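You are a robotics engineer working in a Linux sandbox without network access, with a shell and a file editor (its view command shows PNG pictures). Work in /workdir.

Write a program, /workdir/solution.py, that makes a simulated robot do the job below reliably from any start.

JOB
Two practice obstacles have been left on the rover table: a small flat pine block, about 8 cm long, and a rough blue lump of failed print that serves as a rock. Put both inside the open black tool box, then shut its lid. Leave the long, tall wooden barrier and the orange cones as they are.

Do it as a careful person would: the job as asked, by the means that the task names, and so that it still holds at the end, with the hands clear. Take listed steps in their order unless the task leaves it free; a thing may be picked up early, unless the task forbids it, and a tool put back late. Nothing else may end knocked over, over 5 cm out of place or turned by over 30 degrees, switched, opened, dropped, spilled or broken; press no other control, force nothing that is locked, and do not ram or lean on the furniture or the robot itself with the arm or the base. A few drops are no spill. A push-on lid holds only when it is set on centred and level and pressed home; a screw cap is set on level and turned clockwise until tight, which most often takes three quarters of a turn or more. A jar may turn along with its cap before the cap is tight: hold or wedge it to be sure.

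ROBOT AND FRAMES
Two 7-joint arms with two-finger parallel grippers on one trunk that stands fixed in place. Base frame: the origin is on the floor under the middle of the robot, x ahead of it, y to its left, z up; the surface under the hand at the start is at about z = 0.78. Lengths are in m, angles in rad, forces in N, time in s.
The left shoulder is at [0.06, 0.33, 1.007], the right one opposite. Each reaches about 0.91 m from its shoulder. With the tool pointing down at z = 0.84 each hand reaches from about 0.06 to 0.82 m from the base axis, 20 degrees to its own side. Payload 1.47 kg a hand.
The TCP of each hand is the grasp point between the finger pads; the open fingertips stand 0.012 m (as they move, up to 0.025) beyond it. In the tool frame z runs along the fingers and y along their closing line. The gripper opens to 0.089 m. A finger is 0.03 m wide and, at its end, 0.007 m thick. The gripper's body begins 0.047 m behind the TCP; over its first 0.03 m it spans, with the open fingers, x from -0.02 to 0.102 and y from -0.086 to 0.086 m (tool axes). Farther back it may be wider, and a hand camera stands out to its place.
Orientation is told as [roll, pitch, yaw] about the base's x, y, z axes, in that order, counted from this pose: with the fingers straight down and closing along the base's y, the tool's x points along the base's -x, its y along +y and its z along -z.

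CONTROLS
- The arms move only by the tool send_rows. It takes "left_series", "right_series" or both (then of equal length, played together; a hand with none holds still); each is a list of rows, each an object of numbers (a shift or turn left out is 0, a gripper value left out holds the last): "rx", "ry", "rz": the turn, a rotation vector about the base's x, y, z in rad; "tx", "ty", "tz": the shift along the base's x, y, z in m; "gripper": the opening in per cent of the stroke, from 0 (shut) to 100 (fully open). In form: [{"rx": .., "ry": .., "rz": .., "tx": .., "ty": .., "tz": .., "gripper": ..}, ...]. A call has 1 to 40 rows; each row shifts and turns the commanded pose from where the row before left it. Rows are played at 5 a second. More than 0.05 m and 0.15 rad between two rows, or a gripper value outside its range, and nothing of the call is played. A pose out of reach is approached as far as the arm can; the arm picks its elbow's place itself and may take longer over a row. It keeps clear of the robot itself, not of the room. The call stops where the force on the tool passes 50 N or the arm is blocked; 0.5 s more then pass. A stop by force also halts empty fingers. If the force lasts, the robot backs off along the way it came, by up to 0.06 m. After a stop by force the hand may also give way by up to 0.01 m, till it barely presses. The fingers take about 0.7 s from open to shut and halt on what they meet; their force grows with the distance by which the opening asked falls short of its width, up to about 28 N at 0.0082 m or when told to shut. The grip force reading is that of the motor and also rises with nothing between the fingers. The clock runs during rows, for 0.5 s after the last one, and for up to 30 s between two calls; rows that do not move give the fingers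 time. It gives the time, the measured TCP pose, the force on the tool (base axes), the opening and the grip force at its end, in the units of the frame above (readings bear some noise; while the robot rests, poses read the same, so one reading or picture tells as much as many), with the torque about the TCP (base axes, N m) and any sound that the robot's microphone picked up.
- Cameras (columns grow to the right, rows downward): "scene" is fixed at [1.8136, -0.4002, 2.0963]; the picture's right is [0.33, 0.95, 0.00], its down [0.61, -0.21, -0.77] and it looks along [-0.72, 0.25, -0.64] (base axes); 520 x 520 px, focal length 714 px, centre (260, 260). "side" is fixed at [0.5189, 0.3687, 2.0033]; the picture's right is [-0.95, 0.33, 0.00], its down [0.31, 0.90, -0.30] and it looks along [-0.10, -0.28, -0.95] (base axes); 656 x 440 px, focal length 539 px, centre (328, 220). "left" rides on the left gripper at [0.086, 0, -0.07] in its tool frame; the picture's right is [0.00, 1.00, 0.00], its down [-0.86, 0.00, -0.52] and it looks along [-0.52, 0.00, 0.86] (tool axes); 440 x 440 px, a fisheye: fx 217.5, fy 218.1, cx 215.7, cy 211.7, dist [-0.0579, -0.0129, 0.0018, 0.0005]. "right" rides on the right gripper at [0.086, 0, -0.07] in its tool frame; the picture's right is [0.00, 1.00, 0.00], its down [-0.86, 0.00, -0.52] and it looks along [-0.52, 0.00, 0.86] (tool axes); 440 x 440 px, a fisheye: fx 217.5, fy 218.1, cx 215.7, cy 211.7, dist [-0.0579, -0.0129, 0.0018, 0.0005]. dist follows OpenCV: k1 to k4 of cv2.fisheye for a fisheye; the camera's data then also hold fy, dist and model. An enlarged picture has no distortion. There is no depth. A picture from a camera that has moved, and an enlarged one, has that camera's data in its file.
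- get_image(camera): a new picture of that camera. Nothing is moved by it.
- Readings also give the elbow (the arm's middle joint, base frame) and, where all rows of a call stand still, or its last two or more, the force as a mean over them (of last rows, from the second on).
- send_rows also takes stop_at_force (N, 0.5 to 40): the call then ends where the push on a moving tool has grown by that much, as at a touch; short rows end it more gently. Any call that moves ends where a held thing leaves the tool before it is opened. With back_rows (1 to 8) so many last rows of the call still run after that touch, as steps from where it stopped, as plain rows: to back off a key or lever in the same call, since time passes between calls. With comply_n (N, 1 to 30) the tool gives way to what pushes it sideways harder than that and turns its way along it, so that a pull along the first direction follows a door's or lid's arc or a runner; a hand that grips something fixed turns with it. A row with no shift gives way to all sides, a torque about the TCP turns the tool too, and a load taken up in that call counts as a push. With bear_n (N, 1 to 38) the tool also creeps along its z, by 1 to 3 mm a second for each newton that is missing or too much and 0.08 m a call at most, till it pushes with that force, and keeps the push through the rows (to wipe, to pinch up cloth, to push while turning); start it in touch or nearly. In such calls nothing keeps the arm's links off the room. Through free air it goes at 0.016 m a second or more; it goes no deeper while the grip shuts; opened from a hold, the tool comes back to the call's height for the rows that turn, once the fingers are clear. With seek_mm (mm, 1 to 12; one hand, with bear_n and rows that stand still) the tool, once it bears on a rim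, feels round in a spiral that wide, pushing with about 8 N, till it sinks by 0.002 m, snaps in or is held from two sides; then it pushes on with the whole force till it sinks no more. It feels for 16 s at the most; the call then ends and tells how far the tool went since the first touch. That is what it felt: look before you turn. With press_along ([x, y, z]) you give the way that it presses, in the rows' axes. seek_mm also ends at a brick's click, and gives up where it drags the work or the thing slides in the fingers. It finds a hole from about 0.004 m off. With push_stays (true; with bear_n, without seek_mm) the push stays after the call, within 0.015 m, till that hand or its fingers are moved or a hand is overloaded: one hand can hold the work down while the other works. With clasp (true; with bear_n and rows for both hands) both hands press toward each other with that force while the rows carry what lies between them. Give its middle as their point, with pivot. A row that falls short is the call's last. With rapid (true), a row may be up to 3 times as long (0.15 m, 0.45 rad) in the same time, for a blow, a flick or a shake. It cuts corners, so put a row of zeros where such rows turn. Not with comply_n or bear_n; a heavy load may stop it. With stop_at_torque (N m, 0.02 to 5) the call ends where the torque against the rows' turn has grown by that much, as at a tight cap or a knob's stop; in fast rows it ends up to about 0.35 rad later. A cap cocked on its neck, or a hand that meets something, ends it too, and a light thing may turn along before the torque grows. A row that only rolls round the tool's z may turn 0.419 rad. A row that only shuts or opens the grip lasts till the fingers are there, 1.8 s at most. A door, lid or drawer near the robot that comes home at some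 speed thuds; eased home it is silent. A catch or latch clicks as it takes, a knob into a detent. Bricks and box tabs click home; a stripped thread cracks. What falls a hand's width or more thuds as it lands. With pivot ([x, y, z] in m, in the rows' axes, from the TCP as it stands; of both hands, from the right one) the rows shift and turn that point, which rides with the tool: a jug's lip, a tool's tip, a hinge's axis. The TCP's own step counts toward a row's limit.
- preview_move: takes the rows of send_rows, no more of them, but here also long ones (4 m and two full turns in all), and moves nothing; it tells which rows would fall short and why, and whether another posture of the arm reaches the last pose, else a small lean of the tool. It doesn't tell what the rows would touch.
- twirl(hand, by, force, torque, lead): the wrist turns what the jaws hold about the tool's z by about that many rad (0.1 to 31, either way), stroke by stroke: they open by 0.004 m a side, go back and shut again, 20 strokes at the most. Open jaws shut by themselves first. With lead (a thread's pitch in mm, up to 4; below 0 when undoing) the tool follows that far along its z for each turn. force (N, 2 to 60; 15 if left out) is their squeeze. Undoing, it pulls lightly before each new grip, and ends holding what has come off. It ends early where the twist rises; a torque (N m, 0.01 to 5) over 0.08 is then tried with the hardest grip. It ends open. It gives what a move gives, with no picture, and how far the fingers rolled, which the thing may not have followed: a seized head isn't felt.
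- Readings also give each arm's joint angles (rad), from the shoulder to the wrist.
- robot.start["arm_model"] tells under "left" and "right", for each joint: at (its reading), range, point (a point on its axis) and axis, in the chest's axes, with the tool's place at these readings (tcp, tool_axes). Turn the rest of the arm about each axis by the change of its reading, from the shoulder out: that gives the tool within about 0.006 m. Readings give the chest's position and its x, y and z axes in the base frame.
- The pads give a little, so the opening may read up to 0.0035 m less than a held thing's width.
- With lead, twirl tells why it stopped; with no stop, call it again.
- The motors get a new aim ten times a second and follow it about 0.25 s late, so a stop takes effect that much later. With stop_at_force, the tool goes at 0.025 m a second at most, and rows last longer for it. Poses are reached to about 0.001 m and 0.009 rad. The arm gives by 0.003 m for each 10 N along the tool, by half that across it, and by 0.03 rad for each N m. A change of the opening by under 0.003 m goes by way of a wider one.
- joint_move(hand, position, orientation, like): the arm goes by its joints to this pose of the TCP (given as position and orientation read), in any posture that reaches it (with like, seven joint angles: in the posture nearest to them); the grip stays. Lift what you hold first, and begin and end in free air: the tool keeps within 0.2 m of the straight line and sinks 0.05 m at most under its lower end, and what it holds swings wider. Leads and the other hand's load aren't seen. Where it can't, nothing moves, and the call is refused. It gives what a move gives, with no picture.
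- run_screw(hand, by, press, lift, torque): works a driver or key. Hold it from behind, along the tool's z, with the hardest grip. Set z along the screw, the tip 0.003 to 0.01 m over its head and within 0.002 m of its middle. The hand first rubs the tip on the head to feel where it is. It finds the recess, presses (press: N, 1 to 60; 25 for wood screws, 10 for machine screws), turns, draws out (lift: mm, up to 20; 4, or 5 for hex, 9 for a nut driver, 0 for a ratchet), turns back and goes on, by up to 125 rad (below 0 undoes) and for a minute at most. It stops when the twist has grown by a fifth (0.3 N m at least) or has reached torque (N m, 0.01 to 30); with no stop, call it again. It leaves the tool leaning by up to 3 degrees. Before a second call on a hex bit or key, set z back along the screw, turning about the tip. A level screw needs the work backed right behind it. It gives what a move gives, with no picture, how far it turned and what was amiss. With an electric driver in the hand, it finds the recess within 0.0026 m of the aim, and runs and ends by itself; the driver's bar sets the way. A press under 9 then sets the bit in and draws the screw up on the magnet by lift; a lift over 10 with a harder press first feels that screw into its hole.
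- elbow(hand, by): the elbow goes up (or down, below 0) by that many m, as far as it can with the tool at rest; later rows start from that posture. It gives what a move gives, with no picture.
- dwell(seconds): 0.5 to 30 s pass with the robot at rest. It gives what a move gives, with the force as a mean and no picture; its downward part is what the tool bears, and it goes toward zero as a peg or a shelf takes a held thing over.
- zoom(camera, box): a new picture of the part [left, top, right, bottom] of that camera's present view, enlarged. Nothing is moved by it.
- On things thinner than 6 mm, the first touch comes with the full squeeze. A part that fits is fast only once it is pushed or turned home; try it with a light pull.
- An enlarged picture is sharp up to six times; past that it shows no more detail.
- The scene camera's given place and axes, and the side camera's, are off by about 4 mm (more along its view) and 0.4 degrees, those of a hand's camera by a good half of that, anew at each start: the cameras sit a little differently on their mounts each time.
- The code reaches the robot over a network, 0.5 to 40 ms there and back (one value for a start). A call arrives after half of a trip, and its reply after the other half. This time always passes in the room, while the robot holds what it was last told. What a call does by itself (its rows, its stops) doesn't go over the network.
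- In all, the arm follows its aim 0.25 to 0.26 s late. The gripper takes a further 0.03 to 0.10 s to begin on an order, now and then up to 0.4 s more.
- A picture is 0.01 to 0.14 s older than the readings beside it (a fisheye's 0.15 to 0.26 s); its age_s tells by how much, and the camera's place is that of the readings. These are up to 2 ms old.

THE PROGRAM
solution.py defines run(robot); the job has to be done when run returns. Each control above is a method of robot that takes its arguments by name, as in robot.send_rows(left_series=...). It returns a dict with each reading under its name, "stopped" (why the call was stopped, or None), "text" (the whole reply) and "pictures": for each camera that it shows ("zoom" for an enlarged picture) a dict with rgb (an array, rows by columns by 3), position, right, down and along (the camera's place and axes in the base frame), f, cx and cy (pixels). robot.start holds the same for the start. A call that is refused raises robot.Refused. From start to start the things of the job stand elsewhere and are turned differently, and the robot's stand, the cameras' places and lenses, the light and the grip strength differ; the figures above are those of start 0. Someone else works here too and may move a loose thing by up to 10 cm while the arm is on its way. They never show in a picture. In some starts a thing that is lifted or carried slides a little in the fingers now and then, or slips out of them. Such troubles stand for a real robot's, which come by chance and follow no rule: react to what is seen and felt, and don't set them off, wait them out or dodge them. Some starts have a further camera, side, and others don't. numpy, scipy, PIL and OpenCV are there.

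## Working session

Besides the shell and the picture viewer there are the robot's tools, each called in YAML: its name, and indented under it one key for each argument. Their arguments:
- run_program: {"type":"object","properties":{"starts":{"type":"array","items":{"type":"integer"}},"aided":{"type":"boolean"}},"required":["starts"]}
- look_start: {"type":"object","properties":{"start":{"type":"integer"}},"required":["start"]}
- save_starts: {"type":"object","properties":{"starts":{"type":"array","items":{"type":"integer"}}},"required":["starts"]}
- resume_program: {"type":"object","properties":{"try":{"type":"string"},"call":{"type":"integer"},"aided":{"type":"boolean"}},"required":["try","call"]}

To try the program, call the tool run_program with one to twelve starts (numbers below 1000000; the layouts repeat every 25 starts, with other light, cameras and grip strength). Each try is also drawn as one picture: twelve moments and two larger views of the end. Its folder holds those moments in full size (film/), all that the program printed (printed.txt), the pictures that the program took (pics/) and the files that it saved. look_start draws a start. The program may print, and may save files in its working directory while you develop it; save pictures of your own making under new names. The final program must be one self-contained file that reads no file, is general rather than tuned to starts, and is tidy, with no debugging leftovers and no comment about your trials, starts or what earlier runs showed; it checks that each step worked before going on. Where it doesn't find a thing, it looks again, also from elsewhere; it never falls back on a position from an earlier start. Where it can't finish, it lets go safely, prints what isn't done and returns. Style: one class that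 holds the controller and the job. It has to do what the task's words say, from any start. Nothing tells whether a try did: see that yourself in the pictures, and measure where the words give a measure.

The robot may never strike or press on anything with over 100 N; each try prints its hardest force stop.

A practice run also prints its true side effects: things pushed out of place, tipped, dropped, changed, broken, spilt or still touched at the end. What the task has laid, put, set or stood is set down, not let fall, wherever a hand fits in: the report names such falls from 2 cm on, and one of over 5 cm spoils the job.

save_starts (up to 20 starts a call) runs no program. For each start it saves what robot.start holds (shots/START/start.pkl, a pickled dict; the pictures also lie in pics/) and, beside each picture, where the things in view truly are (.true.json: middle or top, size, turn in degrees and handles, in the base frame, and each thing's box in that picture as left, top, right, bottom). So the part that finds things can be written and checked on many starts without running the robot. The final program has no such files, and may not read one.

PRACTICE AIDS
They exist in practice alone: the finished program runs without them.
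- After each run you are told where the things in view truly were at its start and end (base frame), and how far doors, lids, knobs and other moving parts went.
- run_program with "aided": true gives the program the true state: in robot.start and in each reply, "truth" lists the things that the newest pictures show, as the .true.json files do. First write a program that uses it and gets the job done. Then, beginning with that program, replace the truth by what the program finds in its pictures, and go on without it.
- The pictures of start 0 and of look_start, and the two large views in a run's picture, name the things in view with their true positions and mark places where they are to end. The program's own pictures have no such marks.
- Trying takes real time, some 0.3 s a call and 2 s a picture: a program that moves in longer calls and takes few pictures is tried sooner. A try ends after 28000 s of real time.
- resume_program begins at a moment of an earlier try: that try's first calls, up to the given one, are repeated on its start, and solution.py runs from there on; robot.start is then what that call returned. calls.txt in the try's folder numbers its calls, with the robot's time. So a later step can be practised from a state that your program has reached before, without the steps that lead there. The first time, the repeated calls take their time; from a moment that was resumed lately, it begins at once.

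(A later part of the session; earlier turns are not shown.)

```bash
cd /workdir/dev; ls; wc -l p_*.py; cat mk.sh; cat p_head.py
```

```text
calib.pkl
calib.py
common.py
h.py
kin.py
lg.sh
mk.sh
old
ov.py
ov2.py
ov3.py
p_head.py
p_job.py
p_plan.py
p_see.py
pr1.py
pr10.py
pr2.py
pr3.py
pr4.py
pr5.py
pr6.py
pr7.py
pr8.py
pr9.py
probe.sh
rect.py
routes.sh
sph.py
t_crop.py
t_drop.py
t_fit.py
t_fit2.py
t_fit3.py
t_inbox.py
t_jm.py
t_lay.py
t_lay2.py
t_legs.py
t_moved.py
t_off.py
t_pics.py
t_plan.py
t_r.py
t_routes.py
t_see.py
t_tilt.py
t_turn.py
  106 p_head.py
  304 p_job.py
  438 p_plan.py
  350 p_see.py
 1198 total
# mk.sh: development build (debug lines go to log.txt); mk.sh final: no debug lines
cd /workdir/dev
if [ "$1" = final ]; then cat p_head.py p_plan.py p_see.py p_job.py | grep -v '# DEBUG' > ../solution.py
else (cat p_head.py p_plan.py p_see.py p_job.py | sed '/# DEBUG/s/print(/dbg(/'; printf '\n\ndef dbg(*a):\n    with open("log.txt", "a") as f:\n        print(*a, file=f)\n') > ../solution.py; fi
cd /workdir; python -c "import solution"; rm -rf __pycache__
"""Put the pine block and the blue failed print into the tool box, then shut its lid.

The box is found by its dark outline and the two things by their colour and size. Every move is
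planned with a model of the arms, so that they keep clear of the open lid and of the table's other
things. Each thing is set down on the box's floor, and the lid is guided shut by its handle.
"""

import cv2
import numpy as np
from scipy.ndimage import map_coordinates
from scipy.spatial.transform import Rotation

HANDS = {"left": 1, "right": -1}
UP = np.array([0.0, 0.0, 1.0])
TOOL_DOWN = np.diag([-1.0, 1.0, -1.0])
STROKE = 0.089

# The rover table: its top, the top of its border, and a height that clears all that stands on it.
TABLE_Z, BORDER_Z, CLUTTER_Z = 0.78, 0.865, 0.88

# The tool box. Box axes: x along the hinge, y from the hinge to the latches, z up.
# Lid axes: the box's axes when the lid is shut, with the origin on the hinge.
FLOOR_Z, RIM_Z = 0.784, 0.903
HINGE = np.array([0.0, -0.106, 0.904])
LID_OPEN, LID_SHUT = np.radians(105), np.radians(2.5)
# Where the fingertips stand when they grip the handle, just over the lid's top.
HANDLE_GRIP = np.array([0.0, 0.106, 0.061])
HANDLE_WIDTH, HANDLE_OPENING = 0.02, 0.052
# Outlines as rounded rectangles: half length, half width, corner radius, height.
TUB_RINGS = [(0.1936, 0.0971, 0.012, 0.781), (0.1992, 0.1027, 0.012, 0.9005)]
LID_RINGS = [(0.2, 0.1034, 0.012, 0.002), (0.1963, 0.0998, 0.012, 0.0476), (0.19, 0.095, 0.007, 0.054)]

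BLOCK, LUMP = "pine block", "blue lump"
SIZES = {BLOCK: (0.08, 0.05, 0.018), LUMP: (0.036, 0.03, 0.024)}
# The lump is a thin plate (half sizes) with a ball of loose strands (radius) on top.
PLATE, STRANDS = np.array([0.018, 0.015, 0.003]), 0.011
# The height of the middle of each thing's outline, and how strictly that outline is judged.
SEEN_HEIGHT = {BLOCK: 0.009, LUMP: 0.003}
STRICTNESS = {BLOCK: 1.0, LUMP: 0.4}

# Taking up and setting down: the fingertips' gap to the floor, the heights of a stroke's
# poses, and how much the fingers open to let go.
TIP_GAP = 0.002
RISES = np.array([0.17, 0.13, 0.09, 0.055, 0.025, 0])
LET_GO = 0.014
# Ways to grasp, in the order in which they are tried: the range of the tool's pitch,
# the side of the thing that lies between the fingers (0: its length), and the fingers' play.
GRASP_STYLES = [((-0.5, 0.5), 1, 0.04), ((-0.5, 0.5), 0, 0.04),
                ((-0.9, 0), 1, 0.018), ((0, 0.9), 1, 0.018), ((-0.9, 0.9), 0, 0.018)]
# Where no grasp square to a thing fits, the fingers may come this far askew; they square it as they shut.
SKEW = 0.6
# How far the tool can pitch just above the table: with its camera down, and with its camera up.
PITCH_RANGE = (-0.6, 1.05)
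# The free room that a stroke should have, and the least; the arm's spheres are a little oversize.
GOOD_ROOM, LEAST_ROOM = 0.012, -0.003

# The right arm as capsules (link, one end, other end, radius); the left one is its mirror image.
ARM_CAPSULES = [
    (1, (0, 0.085, 0), (0, 0.085, 0.07), 0.06),
    (1, (0, 0.04, 0.14), (0, 0, 0.24), 0.062),
    (2, (0.0525, 0.025, 0), (0.0525, -0.075, 0), 0.064),
    (3, (0.05, -0.07, -0.31), (0, -0.03, -0.23), 0.064),
    (4, (0, 0, -0.19), (0, 0, -0.14), 0.056),
    (4, (0, -0.025, -0.11), (0, -0.06, 0), 0.052),
    (4, (0, -0.025, 0), (0, 0.005, 0), 0.054),
    (5, (-0.04, 0, -0.005), (-0.076, 0, -0.01), 0.052),
    (5, (-0.076, 0, 0.02), (-0.076, 0, 0.08), 0.047),
    (5, (-0.04, 0, 0.03), (-0.04, 0, 0.03), 0.047),
]
PALM_CAPSULES = [
    ((0, 0.03, -0.068), (0, 0.012, -0.13), 0.03),
    ((0, -0.03, -0.068), (0, -0.012, -0.13), 0.03),
    ((0, 0.012, -0.135), (0, -0.012, -0.135), 0.04),
    ((0, 0, -0.072), (0, 0, -0.072), 0.028),
    ((0, 0.048, -0.16), (0, 0.048, -0.16), 0.014),
    ((0, -0.048, -0.16), (0, -0.048, -0.16), 0.014),
    ((-0.043, 0, -0.088), (-0.043, 0, -0.118), 0.024),
    ((0.092, 0, -0.083), (0.092, 0, -0.083), 0.022),
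    ((0.072, 0, -0.102), (0.04, 0, -0.13), 0.014),
]
# Joint ranges that keep an arm from stretching out or folding onto itself.
ELBOW_RANGE, WRIST_RANGE = (0.42, 2.8), (-0.3, 2.95)
# The joint angles between which a search for a posture begins.
SEED_POSTURES = [-0.9, -0.2, -1.3, 0.7, -1.3, 0.6, -2.6], [0.9, 1.2, 1.3, 2.2, 1.3, 2.3, 2.6]
# In one leg of a route: how far a joint turns, and how far a part of the arm below the TCP sinks.
LEG_TURN, LEG_SINK = 0.5, 0.03


class ToolBoxJob:
    """Finds the things, plans the arms' ways round the open lid, and does the job."""

    def __init__(self, robot):
        self.robot = robot
        self.state = dict(robot.start)
        self.rng = np.random.default_rng(0)
        self.arms = {hand: self.read_arm(hand) for hand in HANDS}
        self.border = None
        self.box = None
        self.lid = LID_OPEN
        self.things = {}
        # What may lie as it fell, where things were looked for in vain, and the fixed cameras' aim errors.
        self.fallen = set()
        self.misses = {name: [] for name in SIZES}
        self.aims = {}
        self.cameras = list(robot.start["pictures"])
        self.clamped = dict.fromkeys(HANDS, False)
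```

```bash
cd /workdir/dev; cat p_job.py
```

```text
    # ------------------------------------------------------------------ moving

    def act(self, control, **arguments):
        """Call a control and keep its readings; False if it was refused or stopped."""
        try:
            reply = getattr(self.robot, control)(**arguments)
        except self.robot.Refused as refusal:
            print("Refused:", refusal)
            return False
        self.state.update(reply)
        if reply["stopped"] or reply.get("heard"): print("  !", reply["time"], control, (reply["stopped"] or "")[:110], reply.get("heard"), self.state["left_width"], self.state["right_width"])  # DEBUG
        return not reply["stopped"]

    def grip(self, hand, width):
        self.clamped[hand] = width == 0
        self.act("send_rows", **{hand + "_series": [{"gripper": float(min(100 * width / STROKE, 100))}]})

    def holds(self, hand):
        return self.clamped[hand] and self.state[hand + "_width"] > 0.008

    def glide(self, hand, places, tools, step, **options):
        """Take the TCP through the poses on straight lines; False if something stopped it."""
        place, tool = self.pose(hand)
        rows = []
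        for next_place, next_tool in zip(places, tools):
            shift, twist = next_place - place, Rotation.from_matrix(next_tool @ tool.T).as_rotvec()
            count = 1 + int(max(np.linalg.norm(shift) / step, np.linalg.norm(twist) / (6 * step)))
            row = (np.append(shift, twist) / count).tolist()
            rows += [dict(zip(("tx", "ty", "tz", "rx", "ry", "rz"), row))] * count
            place, tool = next_place, next_tool
        return all(self.act("send_rows", **{hand + "_series": rows[first:first + 40]}, **options)
                   for first in range(0, len(rows), 40))

    def rise(self, plan):
        """Go back up a stroke from wherever the hand is on it."""
        for _ in range(2):
            above = plan["places"][:, 2] > self.pose(plan["hand"])[0][2] + 0.005
            if self.glide(plan["hand"], plan["places"][above][::-1], plan["tools"][above][::-1], 0.012):
                return

    def reach(self, hand, posture):
        """Move the joints straight to a posture; False if the arm doesn't end in it."""
        place, tool, _ = self.forward(hand, posture[None])
        orientation = Rotation.from_matrix(tool[0] @ TOOL_DOWN).as_euler("xyz")
        moved = self.act("joint_move", hand=hand, position=place[0].tolist(), orientation=orientation.tolist(),
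                         like=posture.tolist())
        (planned, reached), _, _, links = self.body(hand, np.array([posture, self.joints(hand)]), STROKE)
        if moved and np.abs(planned - reached)[links >= 2].max() > 0.027: print("  off", np.abs(planned - reached).max().round(3), (self.joints(hand) - posture).round(2), posture.round(2))  # DEBUG
        return moved and np.abs(planned - reached)[links >= 2].max() < 0.04

    def travel(self, hand, goal, load=()):
        """Go to a posture by a free route; where that fails, look at the box again and try anew."""
        for _ in range(3):
            corners = [self.joints(hand), *self.plan_route(hand, goal, load)]
            print("route", self.state["time"], hand, len(corners) - 1, np.round(goal, 2))  # DEBUG
            legs = [posture for first, last in zip(corners, corners[1:]) for posture in self.legs(hand, first, last)]
            if legs and all(self.reach(hand, posture) for posture in legs):
                return True
            if len(load):
                self.grip(hand, 0)
                if not self.holds(hand):
                    return False
            self.find_box(self.look())
        return False

    def park(self, hand):
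        """Take an arm to its own side, from where its camera looks at the box."""
        side = HANDS[hand]
        tool = self.tool_axes(-0.95 * side, 0, -0.55)
        place, seed = np.array([0.33, 0.58 * side, 1.2]), np.array([-1.0, -0.4, 0, 1.8, 0, 1.8, 1.0])
        rest = self.inverse(hand, seed[None], place[None], tool[None], 30)[0][0]
        if np.linalg.norm(self.pose(hand)[0] - place) > 0.01 and not self.travel(hand, rest):
            return False
        if self.state[hand + "_width"] < STROKE - 0.005:
            self.grip(hand, STROKE)
        return True

    def park_both(self):
        for hand in HANDS:
            self.park(hand)

    # ------------------------------------------------------------------ the job

    def survey(self):
        """Find the table's border and the box, from the start and from further out; park the arms."""
        views = [self.view(camera, picture) for camera, picture in self.robot.start["pictures"].items()]
        for y in (0.28, 0.4, 0.2):
            rows = {}
            for hand, side in HANDS.items():
                place = self.pose(hand)[0]
                rows[hand + "_series"] = [{"ty": (y * side - place[1]) / 8, "tz": max(1.22 - place[2], 0) / 8}] * 8
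            self.act("send_rows", **rows)
            views = [view for view in views if view["camera"] in HANDS] + self.look()
            if self.find_border(views) and self.find_box(views):
                break
        else:
            return False
        self.park_both()
        self.aims.clear()
        views = [view for view in views if view["camera"] in HANDS] + self.look()
        self.find_box(views)
        for name in SIZES:
            self.find_thing(name, views)
        return True

    def seek(self, name):
        """Look for a thing from the rests, then from above the box and the table all round it."""
        self.park_both()
        views = self.look()
        self.find_box(views)
        if self.find_thing(name, views):
            return True
        targets = [self.box[:2]] + [(self.border + x, y * side) for x, y in ((0.12, 0.2), (0.35, 0.45), (0.7, 0.3))
                                    for side in HANDS.values()]
        for target in targets:
            plan = self.best(self.plan_lookout(hand, target) for hand in HANDS)
            if plan:
                found = self.travel(plan["hand"], plan["entry"]) and self.find_thing(name, self.look(plan["hand"]))
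                self.park(plan["hand"])
                if found:
                    return True
        return False

    @staticmethod
    def best(plans):
        return max(filter(None, plans), key=lambda plan: plan["worth"], default=None)

    def choose_grasp(self, name, skew):
        """The best grasp of either hand; "direct" tells whether that hand gets the thing into the box.

        A tipped lump is first stood up on the table.
        """
        if self.things[name]["tilt"]:
            grasp = self.best(self.plan_grasp(hand, name, PITCH_RANGE, side, play, skew)
                              for hand in HANDS for side in (0, 1) for play in (0.04, 0.018))
            print(name, "turn", grasp and (grasp["hand"], round(grasp["room"], 3), grasp["params"].round(2), self.release_pitch(name, grasp["params"]).round(2)))  # DEBUG
            return grasp and dict(grasp, direct=False)
        grasps = []
        for style in GRASP_STYLES:
            for grasp in filter(None, (self.plan_grasp(hand, name, *style, skew) for hand in HANDS)):
                onward = self.plan_set_down(name, grasp, self.load_of(name, grasp), True)
                print(name, grasp["hand"], "grasp", round(grasp["room"], 3), grasp["params"].round(2), onward and round(onward["room"], 3))  # DEBUG
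                grasp.update(direct=bool(onward), worth=grasp["worth"] + (onward["worth"] if onward else -0.03),
                             roomy=bool(onward) and min(onward["room"], grasp["room"]) > GOOD_ROOM)
                grasps.append(grasp)
            if any(grasp["roomy"] for grasp in grasps):
                break
        return self.best(grasps)

    def confirm(self, name, grasp, limit):
        """Measure a thing from where the hand is; True if the grasp, adjusted to that, is still the one to take."""
        return (self.look_closely(grasp["hand"], name) and grasp["turning"] == (self.things[name]["tilt"] > 0)
                and self.adjust(grasp, limit))

    def lose(self, name):
        """Forget the place of a thing that has got away from the fingers; it is to be taken up again."""
        self.things.pop(name, None)
        self.fallen.add(name)

    def pick_up(self, name, grasp):
        """Take a thing up, measuring it twice on the way down; True if the fingers hold it at the top."""
        hand = grasp["hand"]
        self.grip(hand, grasp["opening"])
        if not (self.travel(hand, grasp["entry"]) and self.confirm(name, grasp, 0.035)):
            return False
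        ready = (self.glide(hand, grasp["places"][:4], grasp["tools"][:4], 0.015, stop_at_force=6)
                 and self.confirm(name, grasp, 0.015))
        if ready:
            untouched = self.glide(hand, grasp["places"][3:], grasp["tools"][3:], 0.004, stop_at_force=4)
            print("at grasp", (self.pose(hand)[0] - grasp["places"][-1]).round(4))  # DEBUG
            if np.linalg.norm(self.pose(hand)[0] - grasp["places"][-1]) < (0.012 if untouched else 0.004):
                self.grip(hand, 0)
                print("width", self.state[hand + "_width"], self.state[hand + "_force"])  # DEBUG
                if not self.holds(hand) or self.state[hand + "_width"] > grasp["opening"] - 0.004:
                    self.grip(hand, grasp["opening"])
        self.rise(grasp)
        print("lifted", self.state["time"], self.state[hand + "_width"], self.state[hand + "_force"])  # DEBUG
        if ready and not self.holds(hand):
            self.lose(name)
        return self.holds(hand)

    def set_down(self, name, plan, load):
        """Lower the held thing until the floor takes it, and let go only then; True if it lies there."""
        hand, places, tools = plan["hand"], plan["places"], plan["tools"]
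        if self.glide(hand, places[:-1], tools[:-1], 0.015, stop_at_force=5):
            self.glide(hand, [places[-1] - 0.008 * UP], tools[-1:], 0.002, stop_at_force=3)
        place, tool = self.pose(hand)
        print("at floor", (place - places[-1]).round(4), self.state[hand + "_force"], self.state[hand + "_width"])  # DEBUG
        down = self.holds(hand) and place[2] < places[-1, 2] + 0.028
        if down:
            along = tool @ (load[len(load) // 2 - 1, :3] - load[0, :3])
            centre = place + tool @ load[:, :3].mean(0)
            self.things[name].update(centre=centre, yaw=np.arctan2(along[1], along[0]), views=[])
            self.grip(hand, self.state[hand + "_width"] + LET_GO)
        self.rise(plan)
        return down

    def carry(self, name, grasp):
        """Bring the held thing into the box, or else within the other arm's reach, or else back."""
        hand, load = grasp["hand"], self.load_of(name, grasp)
        for attempt in range(7):
            plan = self.plan_set_down(name, grasp, load, grasp["direct"]) if attempt < 5 else grasp
            print("set", plan and (round(plan["room"], 3), plan["params"].round(2)))  # DEBUG
            if (plan and self.travel(hand, plan["entry"], load)
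                    and (plan is grasp or self.find_box(self.look()) and self.adjust(plan, 0.02))
                    and self.set_down(name, plan, load)):
                if not grasp["turning"]:
                    self.fallen.discard(name)
                if not (self.find_box(self.look()) and self.look_closely(hand, name)):
                    self.things.pop(name, None)
                return
            if not self.holds(hand):
                break
        self.let_go(hand)
        self.lose(name)

    def let_go(self, hand):
        """Lower whatever the hand still holds onto what lies under it."""
        if self.holds(hand):
            place, tool = self.pose(hand)
            self.glide(hand, [[*place[:2], TABLE_Z]], [tool], 0.005, stop_at_force=3)
            self.grip(hand, self.state[hand + "_width"] + LET_GO)
            self.glide(hand, [place], [tool], 0.012)

    def stow(self, name):
        """Set a thing down in the box, also one that has fallen in; True once it has been seen lying there."""
        for attempt in range(25):
            if name not in self.things and not self.seek(name):
                return False
            if self.in_box(name) and name not in self.fallen:
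                return True
            grasp = self.choose_grasp(name, 0) or self.choose_grasp(name, SKEW)
            if (self.in_box(name) or self.things[name]["tilt"]) and (not grasp or attempt > 15):
                print(f"Not done: the {name} has fallen and can't be put right, so it stays as it fell.")
                self.fallen.discard(name)
                self.things[name]["tilt"] = 0
            elif not grasp:
                self.dismiss(name)
            elif all(self.park(hand) for hand in HANDS if hand != grasp["hand"]) and self.pick_up(name, grasp):
                self.carry(name, grasp)
                self.park(grasp["hand"])
        return self.in_box(name)

    def lower_lid(self, plan):
        """Grip the lid's handle and guide it along its arc until the lid lies on the rim."""
        hand = plan["hand"]
        self.grip(hand, HANDLE_OPENING)
        if not (self.travel(hand, plan["entry"]) and self.find_box(self.look()) and self.adjust(plan, 0.02)):
            return
        places, tools = plan["places"], plan["tools"]
        self.glide(hand, places[:2], tools[:2], 0.005, stop_at_force=4)
        print("at handle", (self.pose(hand)[0] - places[1]).round(4), self.state[hand + "_force"])  # DEBUG
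        if np.linalg.norm(self.pose(hand)[0] - places[1]) < 0.008:
            self.grip(hand, 0)
            print("handle", self.state[hand + "_width"], self.state[hand + "_force"], self.state[hand + "_moment"])  # DEBUG
            if abs(self.state[hand + "_width"] - HANDLE_WIDTH) < 0.01:
                for first in range(2, len(places) - 1, 4):
                    arc = slice(first, min(first + 4, len(places) - 1))
                    if not (self.glide(hand, places[arc], tools[arc], 0.008, stop_at_force=20) and self.holds(hand)):
                        break
                    print(first, self.state[hand + "_width"], self.state[hand + "_force"], self.state[hand + "_moment"])  # DEBUG
            self.grip(hand, HANDLE_OPENING)
        place, tool = self.pose(hand)
        self.glide(hand, [place - 0.05 * tool[:, 2]], [tool], 0.012)
        self.find_box(self.look())

    def shut_lid(self):
        """Shut the lid; True once the box is seen shut with the arms at their rests."""
        for attempt in range(6):
            if not self.find_box(self.look()):
                continue
            if self.lid < LID_SHUT:
                return True
            plan = attempt < 5 and self.best(map(self.plan_lid, HANDS))
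            if plan:
                print("lid", plan["hand"], round(plan["room"], 3), plan["params"].round(2))  # DEBUG
                self.lower_lid(plan)
                self.park(plan["hand"])
        return False

    def run(self):
        if not self.survey():
            print("Not done: the tool box was not found, so nothing was moved.")
            return
        for name in SIZES:
            self.stow(name)
        self.park_both()
        views = self.look()
        self.find_box(views)
        for name in SIZES:
            self.find_thing(name, views, 0.7)
        left_out = [name for name in SIZES if not self.stow(name)]
        self.park_both()
        if left_out:
            print("Not done:", " and ".join(left_out), "not in the tool box; its lid is left open.")
        elif not self.shut_lid():
            print("Not done: both things are in the tool box, but its lid is not seen shut.")
        else:
            print("Done: both things are in the tool box and its lid is shut.")


def run(robot):
    ToolBoxJob(robot).run()
```

```bash
cd /workdir/dev; cat p_see.py
```

```text
    # ------------------------------------------------------------------ seeing

    def view(self, camera, picture):
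        """A picture with its colours balanced on the table and the arms' spheres as they stand."""
        bodies = [self.body(hand, self.joints(hand)[None], self.state[hand + "_width"]) for hand in HANDS]
        spheres = np.concatenate([np.column_stack([centres[0], radii]) for centres, radii, _, _ in bodies])
        spheres[:, :3] -= picture["position"]
        spheres = spheres[np.linalg.norm(spheres[:, :3], axis=1) > spheres[:, 3] + 0.025]
        view = dict(picture, camera=camera, spheres=spheres, rgb=picture["rgb"].astype(np.float32))
        colours, seen = self.sample(view, self.grid((0.28, 1.1), (-0.6, 0.6), TABLE_Z, 0.02))
        colours = colours[seen]
        colours = colours[np.ptp(colours, axis=1) < 0.35 * colours.max(1)]
        if len(colours) > 20:
            view["rgb"] *= 200 / np.median(colours[colours.sum(1) >= np.median(colours.sum(1))], axis=0)
        return view

    def look(self, *cameras):
        """New views of the given cameras, or of all, once the arms have come to rest."""
        self.act("dwell", seconds=0.5)
        return [self.view(camera, self.robot.get_image(camera=camera)["pictures"][camera])
                for camera in cameras or self.cameras]

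    @staticmethod
    def grid(x_range, y_range, z, cell):
        x, y = np.meshgrid(np.arange(*x_range, cell), np.arange(*y_range, cell), indexing="ij")
        return np.stack([x, y, np.full_like(x, z)], -1)

    @staticmethod
    def project(view, points):
        rays = points - view["position"]
        flat, depth = np.stack([rays @ view["right"], rays @ view["down"]], -1), rays @ view["along"]
        if view.get("model") == "fisheye":
            spread = np.linalg.norm(flat, axis=-1) + 1e-9
            angle = np.arctan2(spread, depth)
            bent = angle * np.polyval([*view["dist"][::-1], 1], angle ** 2)
            scale = np.where(angle < 1.05, bent, 9) / spread
        else:
            scale = 1 / np.maximum(depth, 1e-3)
        return flat * scale[..., None] * [view["f"], view.get("fy", view["f"])] + [view["cx"] - 0.5, view["cy"] - 0.5]

    def in_sight(self, view, points):
        """Which points lie in the picture and behind no part of the arms."""
        pixels = self.project(view, points)
        seen = ((pixels > 3) & (pixels < np.array(view["rgb"].shape[1::-1]) - 4)).all(-1)
        rays = points - view["position"]
        length = np.linalg.norm(rays, axis=-1)
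        for *centre, radius in view["spheres"]:
            along = rays @ centre / length
            seen &= (along < 0) | (along > length) | (np.dot(centre, centre) - along ** 2 > radius ** 2)
        return seen

    def sample(self, view, points):
        """The colours at which a view shows a grid of points, and where it shows them at all."""
        pixels = self.project(view, points).astype(np.float32)
        return cv2.remap(view["rgb"], pixels, None, cv2.INTER_LINEAR), self.in_sight(view, points)

    @staticmethod
    def coloured(name, colours):
        red, green, blue = np.moveaxis(colours, -1, 0)
        if name == LUMP:
            return (blue - red > 0.22 * (blue + red + 30)) & (blue > 1.15 * green)
        return (red - blue > 0.095 * (red + blue + 40)) & (green > 0.68 * red) & (green < 1.02 * red) & (red > 60)

    def find_border(self, views):
        """The x at which the table's wooden near border ends."""
        points = self.grid((0.08, 0.4), (-0.5, 0.5), TABLE_Z, 0.003)
        edges = []
        for view in views:
            colours, seen = self.sample(view, points)
            enough = seen.sum(1) > 40
            wooden = enough & ((self.coloured(BLOCK, colours) & seen).sum(1) > 0.5 * seen.sum(1))
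            if wooden.any() and view["position"][0] > 0.15:
                edges.append(points[wooden, 0, 0].max())
        if edges:
            self.border = float(np.median(edges))
        return bool(edges)

    def box_hulls(self, box, lid):
        """The corners of the tub and of the lid, each a convex body, in the base frame."""
        angles = np.radians([quarter + step for quarter in (0, 90, 180, 270) for step in (1, 30, 60, 89)])
        circle = np.column_stack([np.cos(angles), np.sin(angles)])
        tub, cover = (np.concatenate([np.column_stack([np.sign(circle) * [x - r, y - r] + r * circle, np.full(16, z)])
                                      for x, y, r, z in rings]) for rings in (TUB_RINGS, LID_RINGS))
        cover = HINGE + (cover - HINGE * [0, 1, 0]) @ self.turn([1, 0, 0], lid).T
        return [hull @ self.turn(UP, box[2]).T + [box[0], box[1], 0] for hull in (tub, cover)]

    def flatten(self, view, hulls):
        """A pinhole projection from a view's place that is aimed at the box."""
        ahead = self.unit(np.concatenate(hulls).mean(0) - view["position"])
        across = self.unit(np.cross([0.1, 0, 1], ahead))
        axes = np.column_stack([across, np.cross(ahead, across), ahead])

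        def flat(points):
            rays = (points - view["position"]) @ axes
            return (rays[..., :2] / np.maximum(rays[..., 2:], 0.01)).astype(np.float32)
        return flat

    @staticmethod
    def outside(corners, points):
        """How far plane points lie outside the convex hull of the corners."""
        ring = cv2.convexHull(corners)[:, 0]
        sides = np.roll(ring, -1, 0) - ring
        normals = np.column_stack([sides[:, 1], -sides[:, 0]]) / np.linalg.norm(sides, axis=1, keepdims=True)
        return (points @ normals.T - (ring * normals).sum(1)).max(-1)

    def guess_box(self, views):
        """The place and turn at which the box's sections best fill what is dark in every view."""
        cell, heights = 0.01, (0.8, 0.89, 0.98, 1.07)
        local = self.grid((-0.36, 0.365), (-0.36, 0.365), 0, cell)
        yaws = np.radians(np.arange(0, 360, 5))
        scores = 0
        for z in heights:
            points = self.grid((0.2, 1.25), (-0.8, 0.8), z, cell)
            bright, witnesses = 0, 0
            for view in views:
                colours, seen = self.sample(view, points)
                bright, witnesses = bright + (seen & (colours.max(-1) > 120)), witnesses + seen
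            solid = np.where(bright > 0, -1, np.minimum(witnesses, 2) / 2).astype(np.float32)
            layer = []
            for yaw in yaws:
                section = local @ self.turn(UP, yaw) + z * UP
                distance = np.minimum(self.slab_distance(section, [0, 0, 0.5], [0.195, 0.098, RIM_Z - 0.5]),
                                      self.slab_distance((section - HINGE) @ self.turn([1, 0, 0], self.lid),
                                                         [0, 0.106, 0.027], [0.195, 0.1, 0.027]))
                kernel = (distance < 0) - 0.25 * ((distance > 0.015) & (distance < 0.045))
                layer.append(cv2.filter2D(solid, -1, kernel.astype(np.float32), borderType=cv2.BORDER_CONSTANT))
            scores = scores + np.array(layer)
        turn, row, column = np.unravel_index(scores.argmax(), scores.shape)
        return np.array([*points[row, column, :2], yaws[turn]])

    def outline_edges(self, view, state, shift, reach):
        """Match the box's outline in a view to dark-to-bright edges within reach (m) of it.

        Returns the outline's points as weights on the hulls' corners, the edges' pixels,
        their normals, and how many points were in sight.
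        """
        hulls = self.box_hulls(state[:3], state[3])
        corners, flat = np.concatenate(hulls), self.flatten(view, hulls)
        weights, onward = [], []
        for own, other, offset in ((hulls[0], hulls[1], 0), (hulls[1], hulls[0], len(hulls[0]))):
            ring = np.eye(len(corners))[cv2.convexHull(flat(own), returnPoints=False)[:, 0] + offset]
            for first, last in zip(ring, np.roll(ring, -1, 0)):
                count = int(np.linalg.norm((last - first) @ corners) / 0.008 + 0.6)
                mixed = first + np.outer((np.arange(count) + 0.5) / max(count, 1), last - first)
                mixed = mixed[self.outside(flat(other), flat(mixed @ corners)) > 0.006]
                weights += list(mixed)
                onward += [0.01 * (last - first)] * len(mixed)
        weights, onward = np.reshape(weights, (-1, len(corners))), np.reshape(onward, (-1, len(corners)))
        seen = self.in_sight(view, weights @ corners)
        weights, onward = weights[seen], onward[seen]
        pixels = self.project(view, weights @ corners)
        normals = self.unit(self.project(view, (weights + onward) @ corners) - pixels)[:, ::-1] * [1, -1]
        span = 3 + np.ceil(reach * view["f"] / np.linalg.norm(corners.mean(0) - view["position"]))
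        steps = np.arange(-span, span + 0.1, 0.5)
        lines = (pixels + shift * view["f"])[:, None] + normals[:, None] * steps[:, None]
        grey = map_coordinates(view["rgb"].mean(2), [lines[..., 1], lines[..., 0]], order=1, mode="nearest")
        rise = (grey[:, 4:] - grey[:, :-4]) * (grey[:, :-4] < 125)
        peak = rise[:, 2:-2].argmax(1)[:, None] + np.arange(5)
        near = np.take_along_axis(rise, peak, 1)
        share = np.maximum(near - 0.5 * near[:, 2:3], 0) + 1e-9
        offsets = (steps[2:-2][peak] * share).sum(1) / share.sum(1)
        sharp = near[:, 2] > 30
        edges = pixels + shift * view["f"] + normals * offsets[:, None]
        return weights[sharp], edges[sharp], normals[sharp], len(weights)

    def fit_box(self, views, box, lid):
        """Refine the box's place, turn and lid angle, and each camera's aim, on the outline."""
        known = np.concatenate([self.aims.get(view["camera"], np.zeros(2)) for view in views])
        doubt = np.repeat([0.001 if view["camera"] in self.aims else 0.003 if view["camera"] in HANDS else 0.008
                           for view in views], 2)
        state = np.concatenate([box, [lid], known])
        trust = np.concatenate([[10, 10, 5, 20], 1 / doubt])
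        for reach in (0.025, 0.018, 0.012, 0.006, 0.003, 0.002):
            if reach < 0.005 and abs(state[3] - LID_OPEN) < 0.05:
                state[3], trust[3] = LID_OPEN, 1e5
            found = [self.outline_edges(view, state, shift, reach)
                     for view, shift in zip(views, state[4:].reshape(-1, 2))]

            def misfit(values):
                corners, gaps = np.concatenate(self.box_hulls(values[:3], values[3])), []
                for view, shift, (weights, edges, normals, _) in zip(views, values[4:].reshape(-1, 2), found):
                    gaps.append(((self.project(view, weights @ corners) + shift * view["f"] - edges) * normals).sum(1))
                return np.concatenate(gaps)

            for _ in range(3):
                error = misfit(state)
                slopes = np.column_stack([misfit(state + 1e-5 * step) - error for step in np.eye(len(state))]) / 1e-5
                weight = 0.5 / np.sqrt(1 + (error / (0.5 + 100 * reach)) ** 2)
                pull = np.concatenate([np.zeros(4), state[4:] - known])
                change = np.linalg.lstsq(np.concatenate([slopes * weight[:, None], np.diag(trust)]),
                                         np.concatenate([error * weight, pull * trust]), rcond=None)[0]
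                state = state - change / max(1, *np.abs(change[:4]) / [0.02, 0.02, 0.1, 0.1])
                state[3] = np.clip(state[3], -0.02, LID_OPEN + 0.1)
        matched = np.sum(np.abs(misfit(state)) < 1.2) / max(sum(entry[3] for entry in found), 100)
        return state[:3], state[3], state[4:].reshape(-1, 2), matched

    def find_box(self, views):
        """Update the box's place, its lid and what lies in it; False if its outline is not matched."""
        fits = [] if self.box is None else [self.fit_box(views, self.box, lid) for lid in {self.lid, LID_OPEN, 0.0}]
        if all(fit[3] < 0.6 for fit in fits):
            fits.append(self.fit_box(views, self.guess_box(views), self.lid))
        box, lid, aims, matched = max(fits, key=lambda fit: fit[3])
        print("box", box.round(4), round(np.degrees(lid), 1), [round(float(fit[3]), 2) for fit in fits])  # DEBUG
        if matched < 0.4:
            return False
        for name in filter(self.in_box, self.things):
            thing, turned = self.things[name], box[2] - self.box[2]
            centre = [*box[:2], 0] + self.turn(UP, turned) @ (thing["centre"] - [*self.box[:2], 0])
            thing.update(centre=centre, yaw=thing["yaw"] + turned)
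        self.box, self.lid = box, lid
        self.aims.update({view["camera"]: aim for view, aim in zip(views, aims) if view["camera"] not in HANDS})
        return True

    def sightings(self, name, view, x_range, y_range, cell):
        """Patches of the thing's colour and about its size that a view shows lying on the table.

        A patch that runs out of sight is more doubtful: it may be the end of something longer.
        """
        size = np.array(SIZES[name])
        points = self.grid(x_range, y_range, TABLE_Z + SEEN_HEIGHT[name], cell)
        colours, seen = self.sample(view, points)
        rays = view["position"] - points
        at_border = points[..., 0] + rays[..., 0] * (BORDER_Z - points[..., 2]) / rays[..., 2]
        seen &= np.minimum(at_border, points[..., 0]) > self.border + 0.005
        mask = (self.coloured(name, colours) & seen).astype(np.uint8)
        for operation in (cv2.MORPH_CLOSE, cv2.MORPH_OPEN):
            mask = cv2.morphologyEx(mask, operation, np.ones((3, 3)))
        inner = cv2.erode(seen.astype(np.uint8), np.ones((5, 5)), borderValue=0)
        found = []
        for contour in cv2.findContours(mask, cv2.RETR_EXTERNAL, cv2.CHAIN_APPROX_NONE)[0]:
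            (column, row), sides, angle = cv2.minAreaRect(contour)
            centre = points[0, 0] + [row * cell, column * cell, 0]
            yaw = np.radians((90 if sides[0] > sides[1] else 0) - angle)
            sight = self.unit(view["position"] - centre)
            smear = np.abs(sight @ self.turn(UP, yaw))[:2] / sight[2] * 2 * SEEN_HEIGHT[name]
            extent = (np.sort(sides)[::-1] + 1) * cell - smear
            cut = inner[contour[:, 0, 1], contour[:, 0, 0]].min() == 0
            doubt = STRICTNESS[name] * np.abs(extent / size[:2] - 1).max() + 0.25 * cut
            if (doubt < 0.7 and min(sides) * cell > 0.005
                    and cv2.contourArea(contour) > 0.55 * STRICTNESS[name] * sides[0] * sides[1]):
                found.append({"centre": centre, "yaw": yaw, "extent": extent, "doubt": doubt, "camera": view["camera"],
                              "range": np.linalg.norm(view["position"] - centre)})
        return found

    def find_thing(self, name, views, least_vote=0.2):
        """Search the whole table; the nearest sighting at the place on which the views agree best wins."""
        found = [entry for view in views
                 for entry in self.sightings(name, view, (self.border, self.border + 0.9), (-0.9, 0.9), 0.003)]
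        groups = [[other for other in found if np.linalg.norm(other["centre"] - entry["centre"]) < 0.04]
                  for entry in found]
        votes = [sum(max(0.6 - other["doubt"], 0) for other in group)
                 * 0.4 ** sum(np.linalg.norm(place - entry["centre"]) < 0.04 for place in self.misses[name])
                 for entry, group in zip(found, groups)]
        print("find", name, [(f["camera"], f["centre"][:2].round(3).tolist(), round(float(f["doubt"]), 2)) for f in found])  # DEBUG
        if not found or max(votes) < least_vote:
            return False
        best = min(groups[int(np.argmax(votes))], key=lambda entry: entry["range"] + 2 * entry["doubt"])
        self.things[name] = dict(centre=best["centre"], yaw=best["yaw"], size=np.array(SIZES[name]), tilt=0, views=[])
        return True

    def dismiss(self, name):
        """Forget where a thing was thought to be, and trust sightings at that place less."""
        self.misses[name].append(self.things.pop(name)["centre"])

    def lump_likeness(self, views, centre):
        """A function that rates poses of the lump (middles of its plate, axes) by the blue that they cover."""
        rays, weights = [], []
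        for view in views:
            ahead = self.unit(centre - view["position"])
            across = self.unit(np.cross(ahead, [1, 0, 0]))
            window = self.grid((-0.045, 0.046), (-0.045, 0.046), 0, 0.0025)
            points = centre + window @ [across, np.cross(ahead, across), ahead]
            colours, seen = self.sample(view, points)
            rays.append(self.unit(points[seen] - view["position"]).T.astype(np.float32))
            weights.append(np.select([self.coloured(LUMP, colours), colours.max(-1) < 90], [1, -0.5], -1)[seen])
        blue = max(sum(np.sum(weight > 0) for weight in weights), 1)

        def likeness(middles, axes):
            total, inward = 0, axes.transpose(0, 2, 1).astype(np.float32)
            for view, directions, weight in zip(views, rays, weights):
                aim = inward @ (middles - view["position"])[..., None].astype(np.float32)
                ways = inward @ directions + 1e-9
                depth, half = aim / ways, PLATE[:, None].astype(np.float32) / np.abs(ways)
                plate = np.clip(0.5 + ((depth + half).min(1) - (depth - half).max(1)) / 0.008, 0, 1)
                aim[:, 2] += STRANDS
                off = np.sqrt(np.abs((aim ** 2).sum(1) - (aim * ways).sum(1) ** 2))
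                strands = np.clip(0.5 + (STRANDS - off) / 0.003, 0, 1) * (1 - plate)
                total = total + plate @ weight + strands @ (weight * np.where(weight > 0, 0.8, 0.3))
            return total / blue
        return likeness

    def fit_lump(self, views, centre, tilts):
        """The likeness, middle and axes of the lump's best resting pose within a range of tilts."""
        likeness = self.lump_likeness(views, centre)
        low, high = np.array([-0.015, -0.015, -np.pi, 0, tilts[0]]), np.array([0.015, 0.015, np.pi, np.pi, tilts[1]])
        params = self.rng.uniform(low, high, (1000 if tilts[1] else 200, 5))
        for spread in (0.15, 0.12, 0.1, 0.08, 0.06, 0.04, 0.03, 0.02, 0):
            x, y, yaw, spin, tilt = params.T
            axes = self.turn(UP, yaw) @ self.turn([0, 1, 0], tilt.clip(*tilts)) @ self.turn(UP, spin)
            heights = np.maximum(np.abs(axes[:, 2]) @ PLATE, STRANDS * (1 - axes[:, 2, 2]))
            middles = np.column_stack([centre[0] + x, centre[1] + y, TABLE_Z + heights])
            rated = likeness(middles, axes)
            order = np.argsort(-rated)[:20]
            params = np.concatenate([params[order], self.offspring(params[order], 10, spread * (high - low))])
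        return rated[order[0]], middles[order[0]], axes[order[0]]

    def lies_tipped(self, view, centre):
        """Judge from the latest close views whether the lump lies tipped, and if so, note how.

        Its yaw is then chosen so that a turn about the y axis of that yaw, along which an edge
        of the plate runs, stands it up.
        """
        lump = self.things[LUMP]
        centre = centre + 0.01 * (view["position"] - centre) / (view["position"][2] - centre[2])
        lump["views"] = (lump["views"][-3:] if np.linalg.norm(centre - lump["centre"]) < 0.03 else []) + [view]
        upright = self.fit_lump(lump["views"], centre, (0, 0))[0]
        tipped, middle, axes = self.fit_lump(lump["views"], centre, (1.55, np.pi))
        print("lump", len(lump["views"]), round(upright, 2), round(tipped, 2), middle.round(3), axes[:, 2].round(2))  # DEBUG
        if upright > tipped + 0.02:
            return False
        ways = np.cross([axes[:, 0], axes[:, 1], -axes[:, 0], -axes[:, 1]], UP)
        best = np.argmax(ways @ (0.25 * self.turn(UP, lump["yaw"])[:, 0] - axes[:, 2]))
        lump.update(centre=middle, yaw=np.arctan2(ways[best, 1], ways[best, 0]), tilt=np.arccos(axes[2, 2].clip(-1, 1)),
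                    size=np.array(SIZES[LUMP])[[1 - best % 2, best % 2, 2]])
        return True

    def look_closely(self, hand, name):
        """Measure a thing from the hand above it; False if it isn't near where it was thought to be."""
        thing, view = self.things[name], self.look(hand)[0]
        x, y, _ = thing["centre"]
        found = self.sightings(name, view, (x - 0.16, x + 0.16), (y - 0.16, y + 0.16), 0.001)
        print("close", name, [(f["centre"][:2].round(4).tolist(), round(np.degrees(f["yaw"])), f["extent"].round(3).tolist()) for f in found])  # DEBUG
        if not found:
            self.dismiss(name)
            return False
        best = min(found, key=lambda entry: entry["doubt"])
        centre, extent, size = best["centre"], best["extent"], np.array(SIZES[name])
        if name == LUMP:
            if name in self.fallen and self.lies_tipped(view, centre):
                return True
            # Seen from the side, the strands lengthen the outline on its far side only.
            axes, excess = self.turn(UP, best["yaw"])[:, :2], np.maximum(extent - size[:2] - 0.003, 0)
            centre = centre + axes @ (np.sign((view["position"] - centre) @ axes) * excess / 2)
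        # The thing keeps the yaw nearest to its former one; an unclear outline doesn't tell its length from its width.
        period = np.pi if name == BLOCK or 1.15 * extent[1] < extent[0] < 1.2 * size[0] else np.pi / 2
        turned = (best["yaw"] - thing["yaw"] + period / 2) % period - period / 2
        print("   ->", centre[:2].round(4))  # DEBUG
        thing.update(centre=centre, yaw=thing["yaw"] + turned, tilt=0, size=size)
        return True
```

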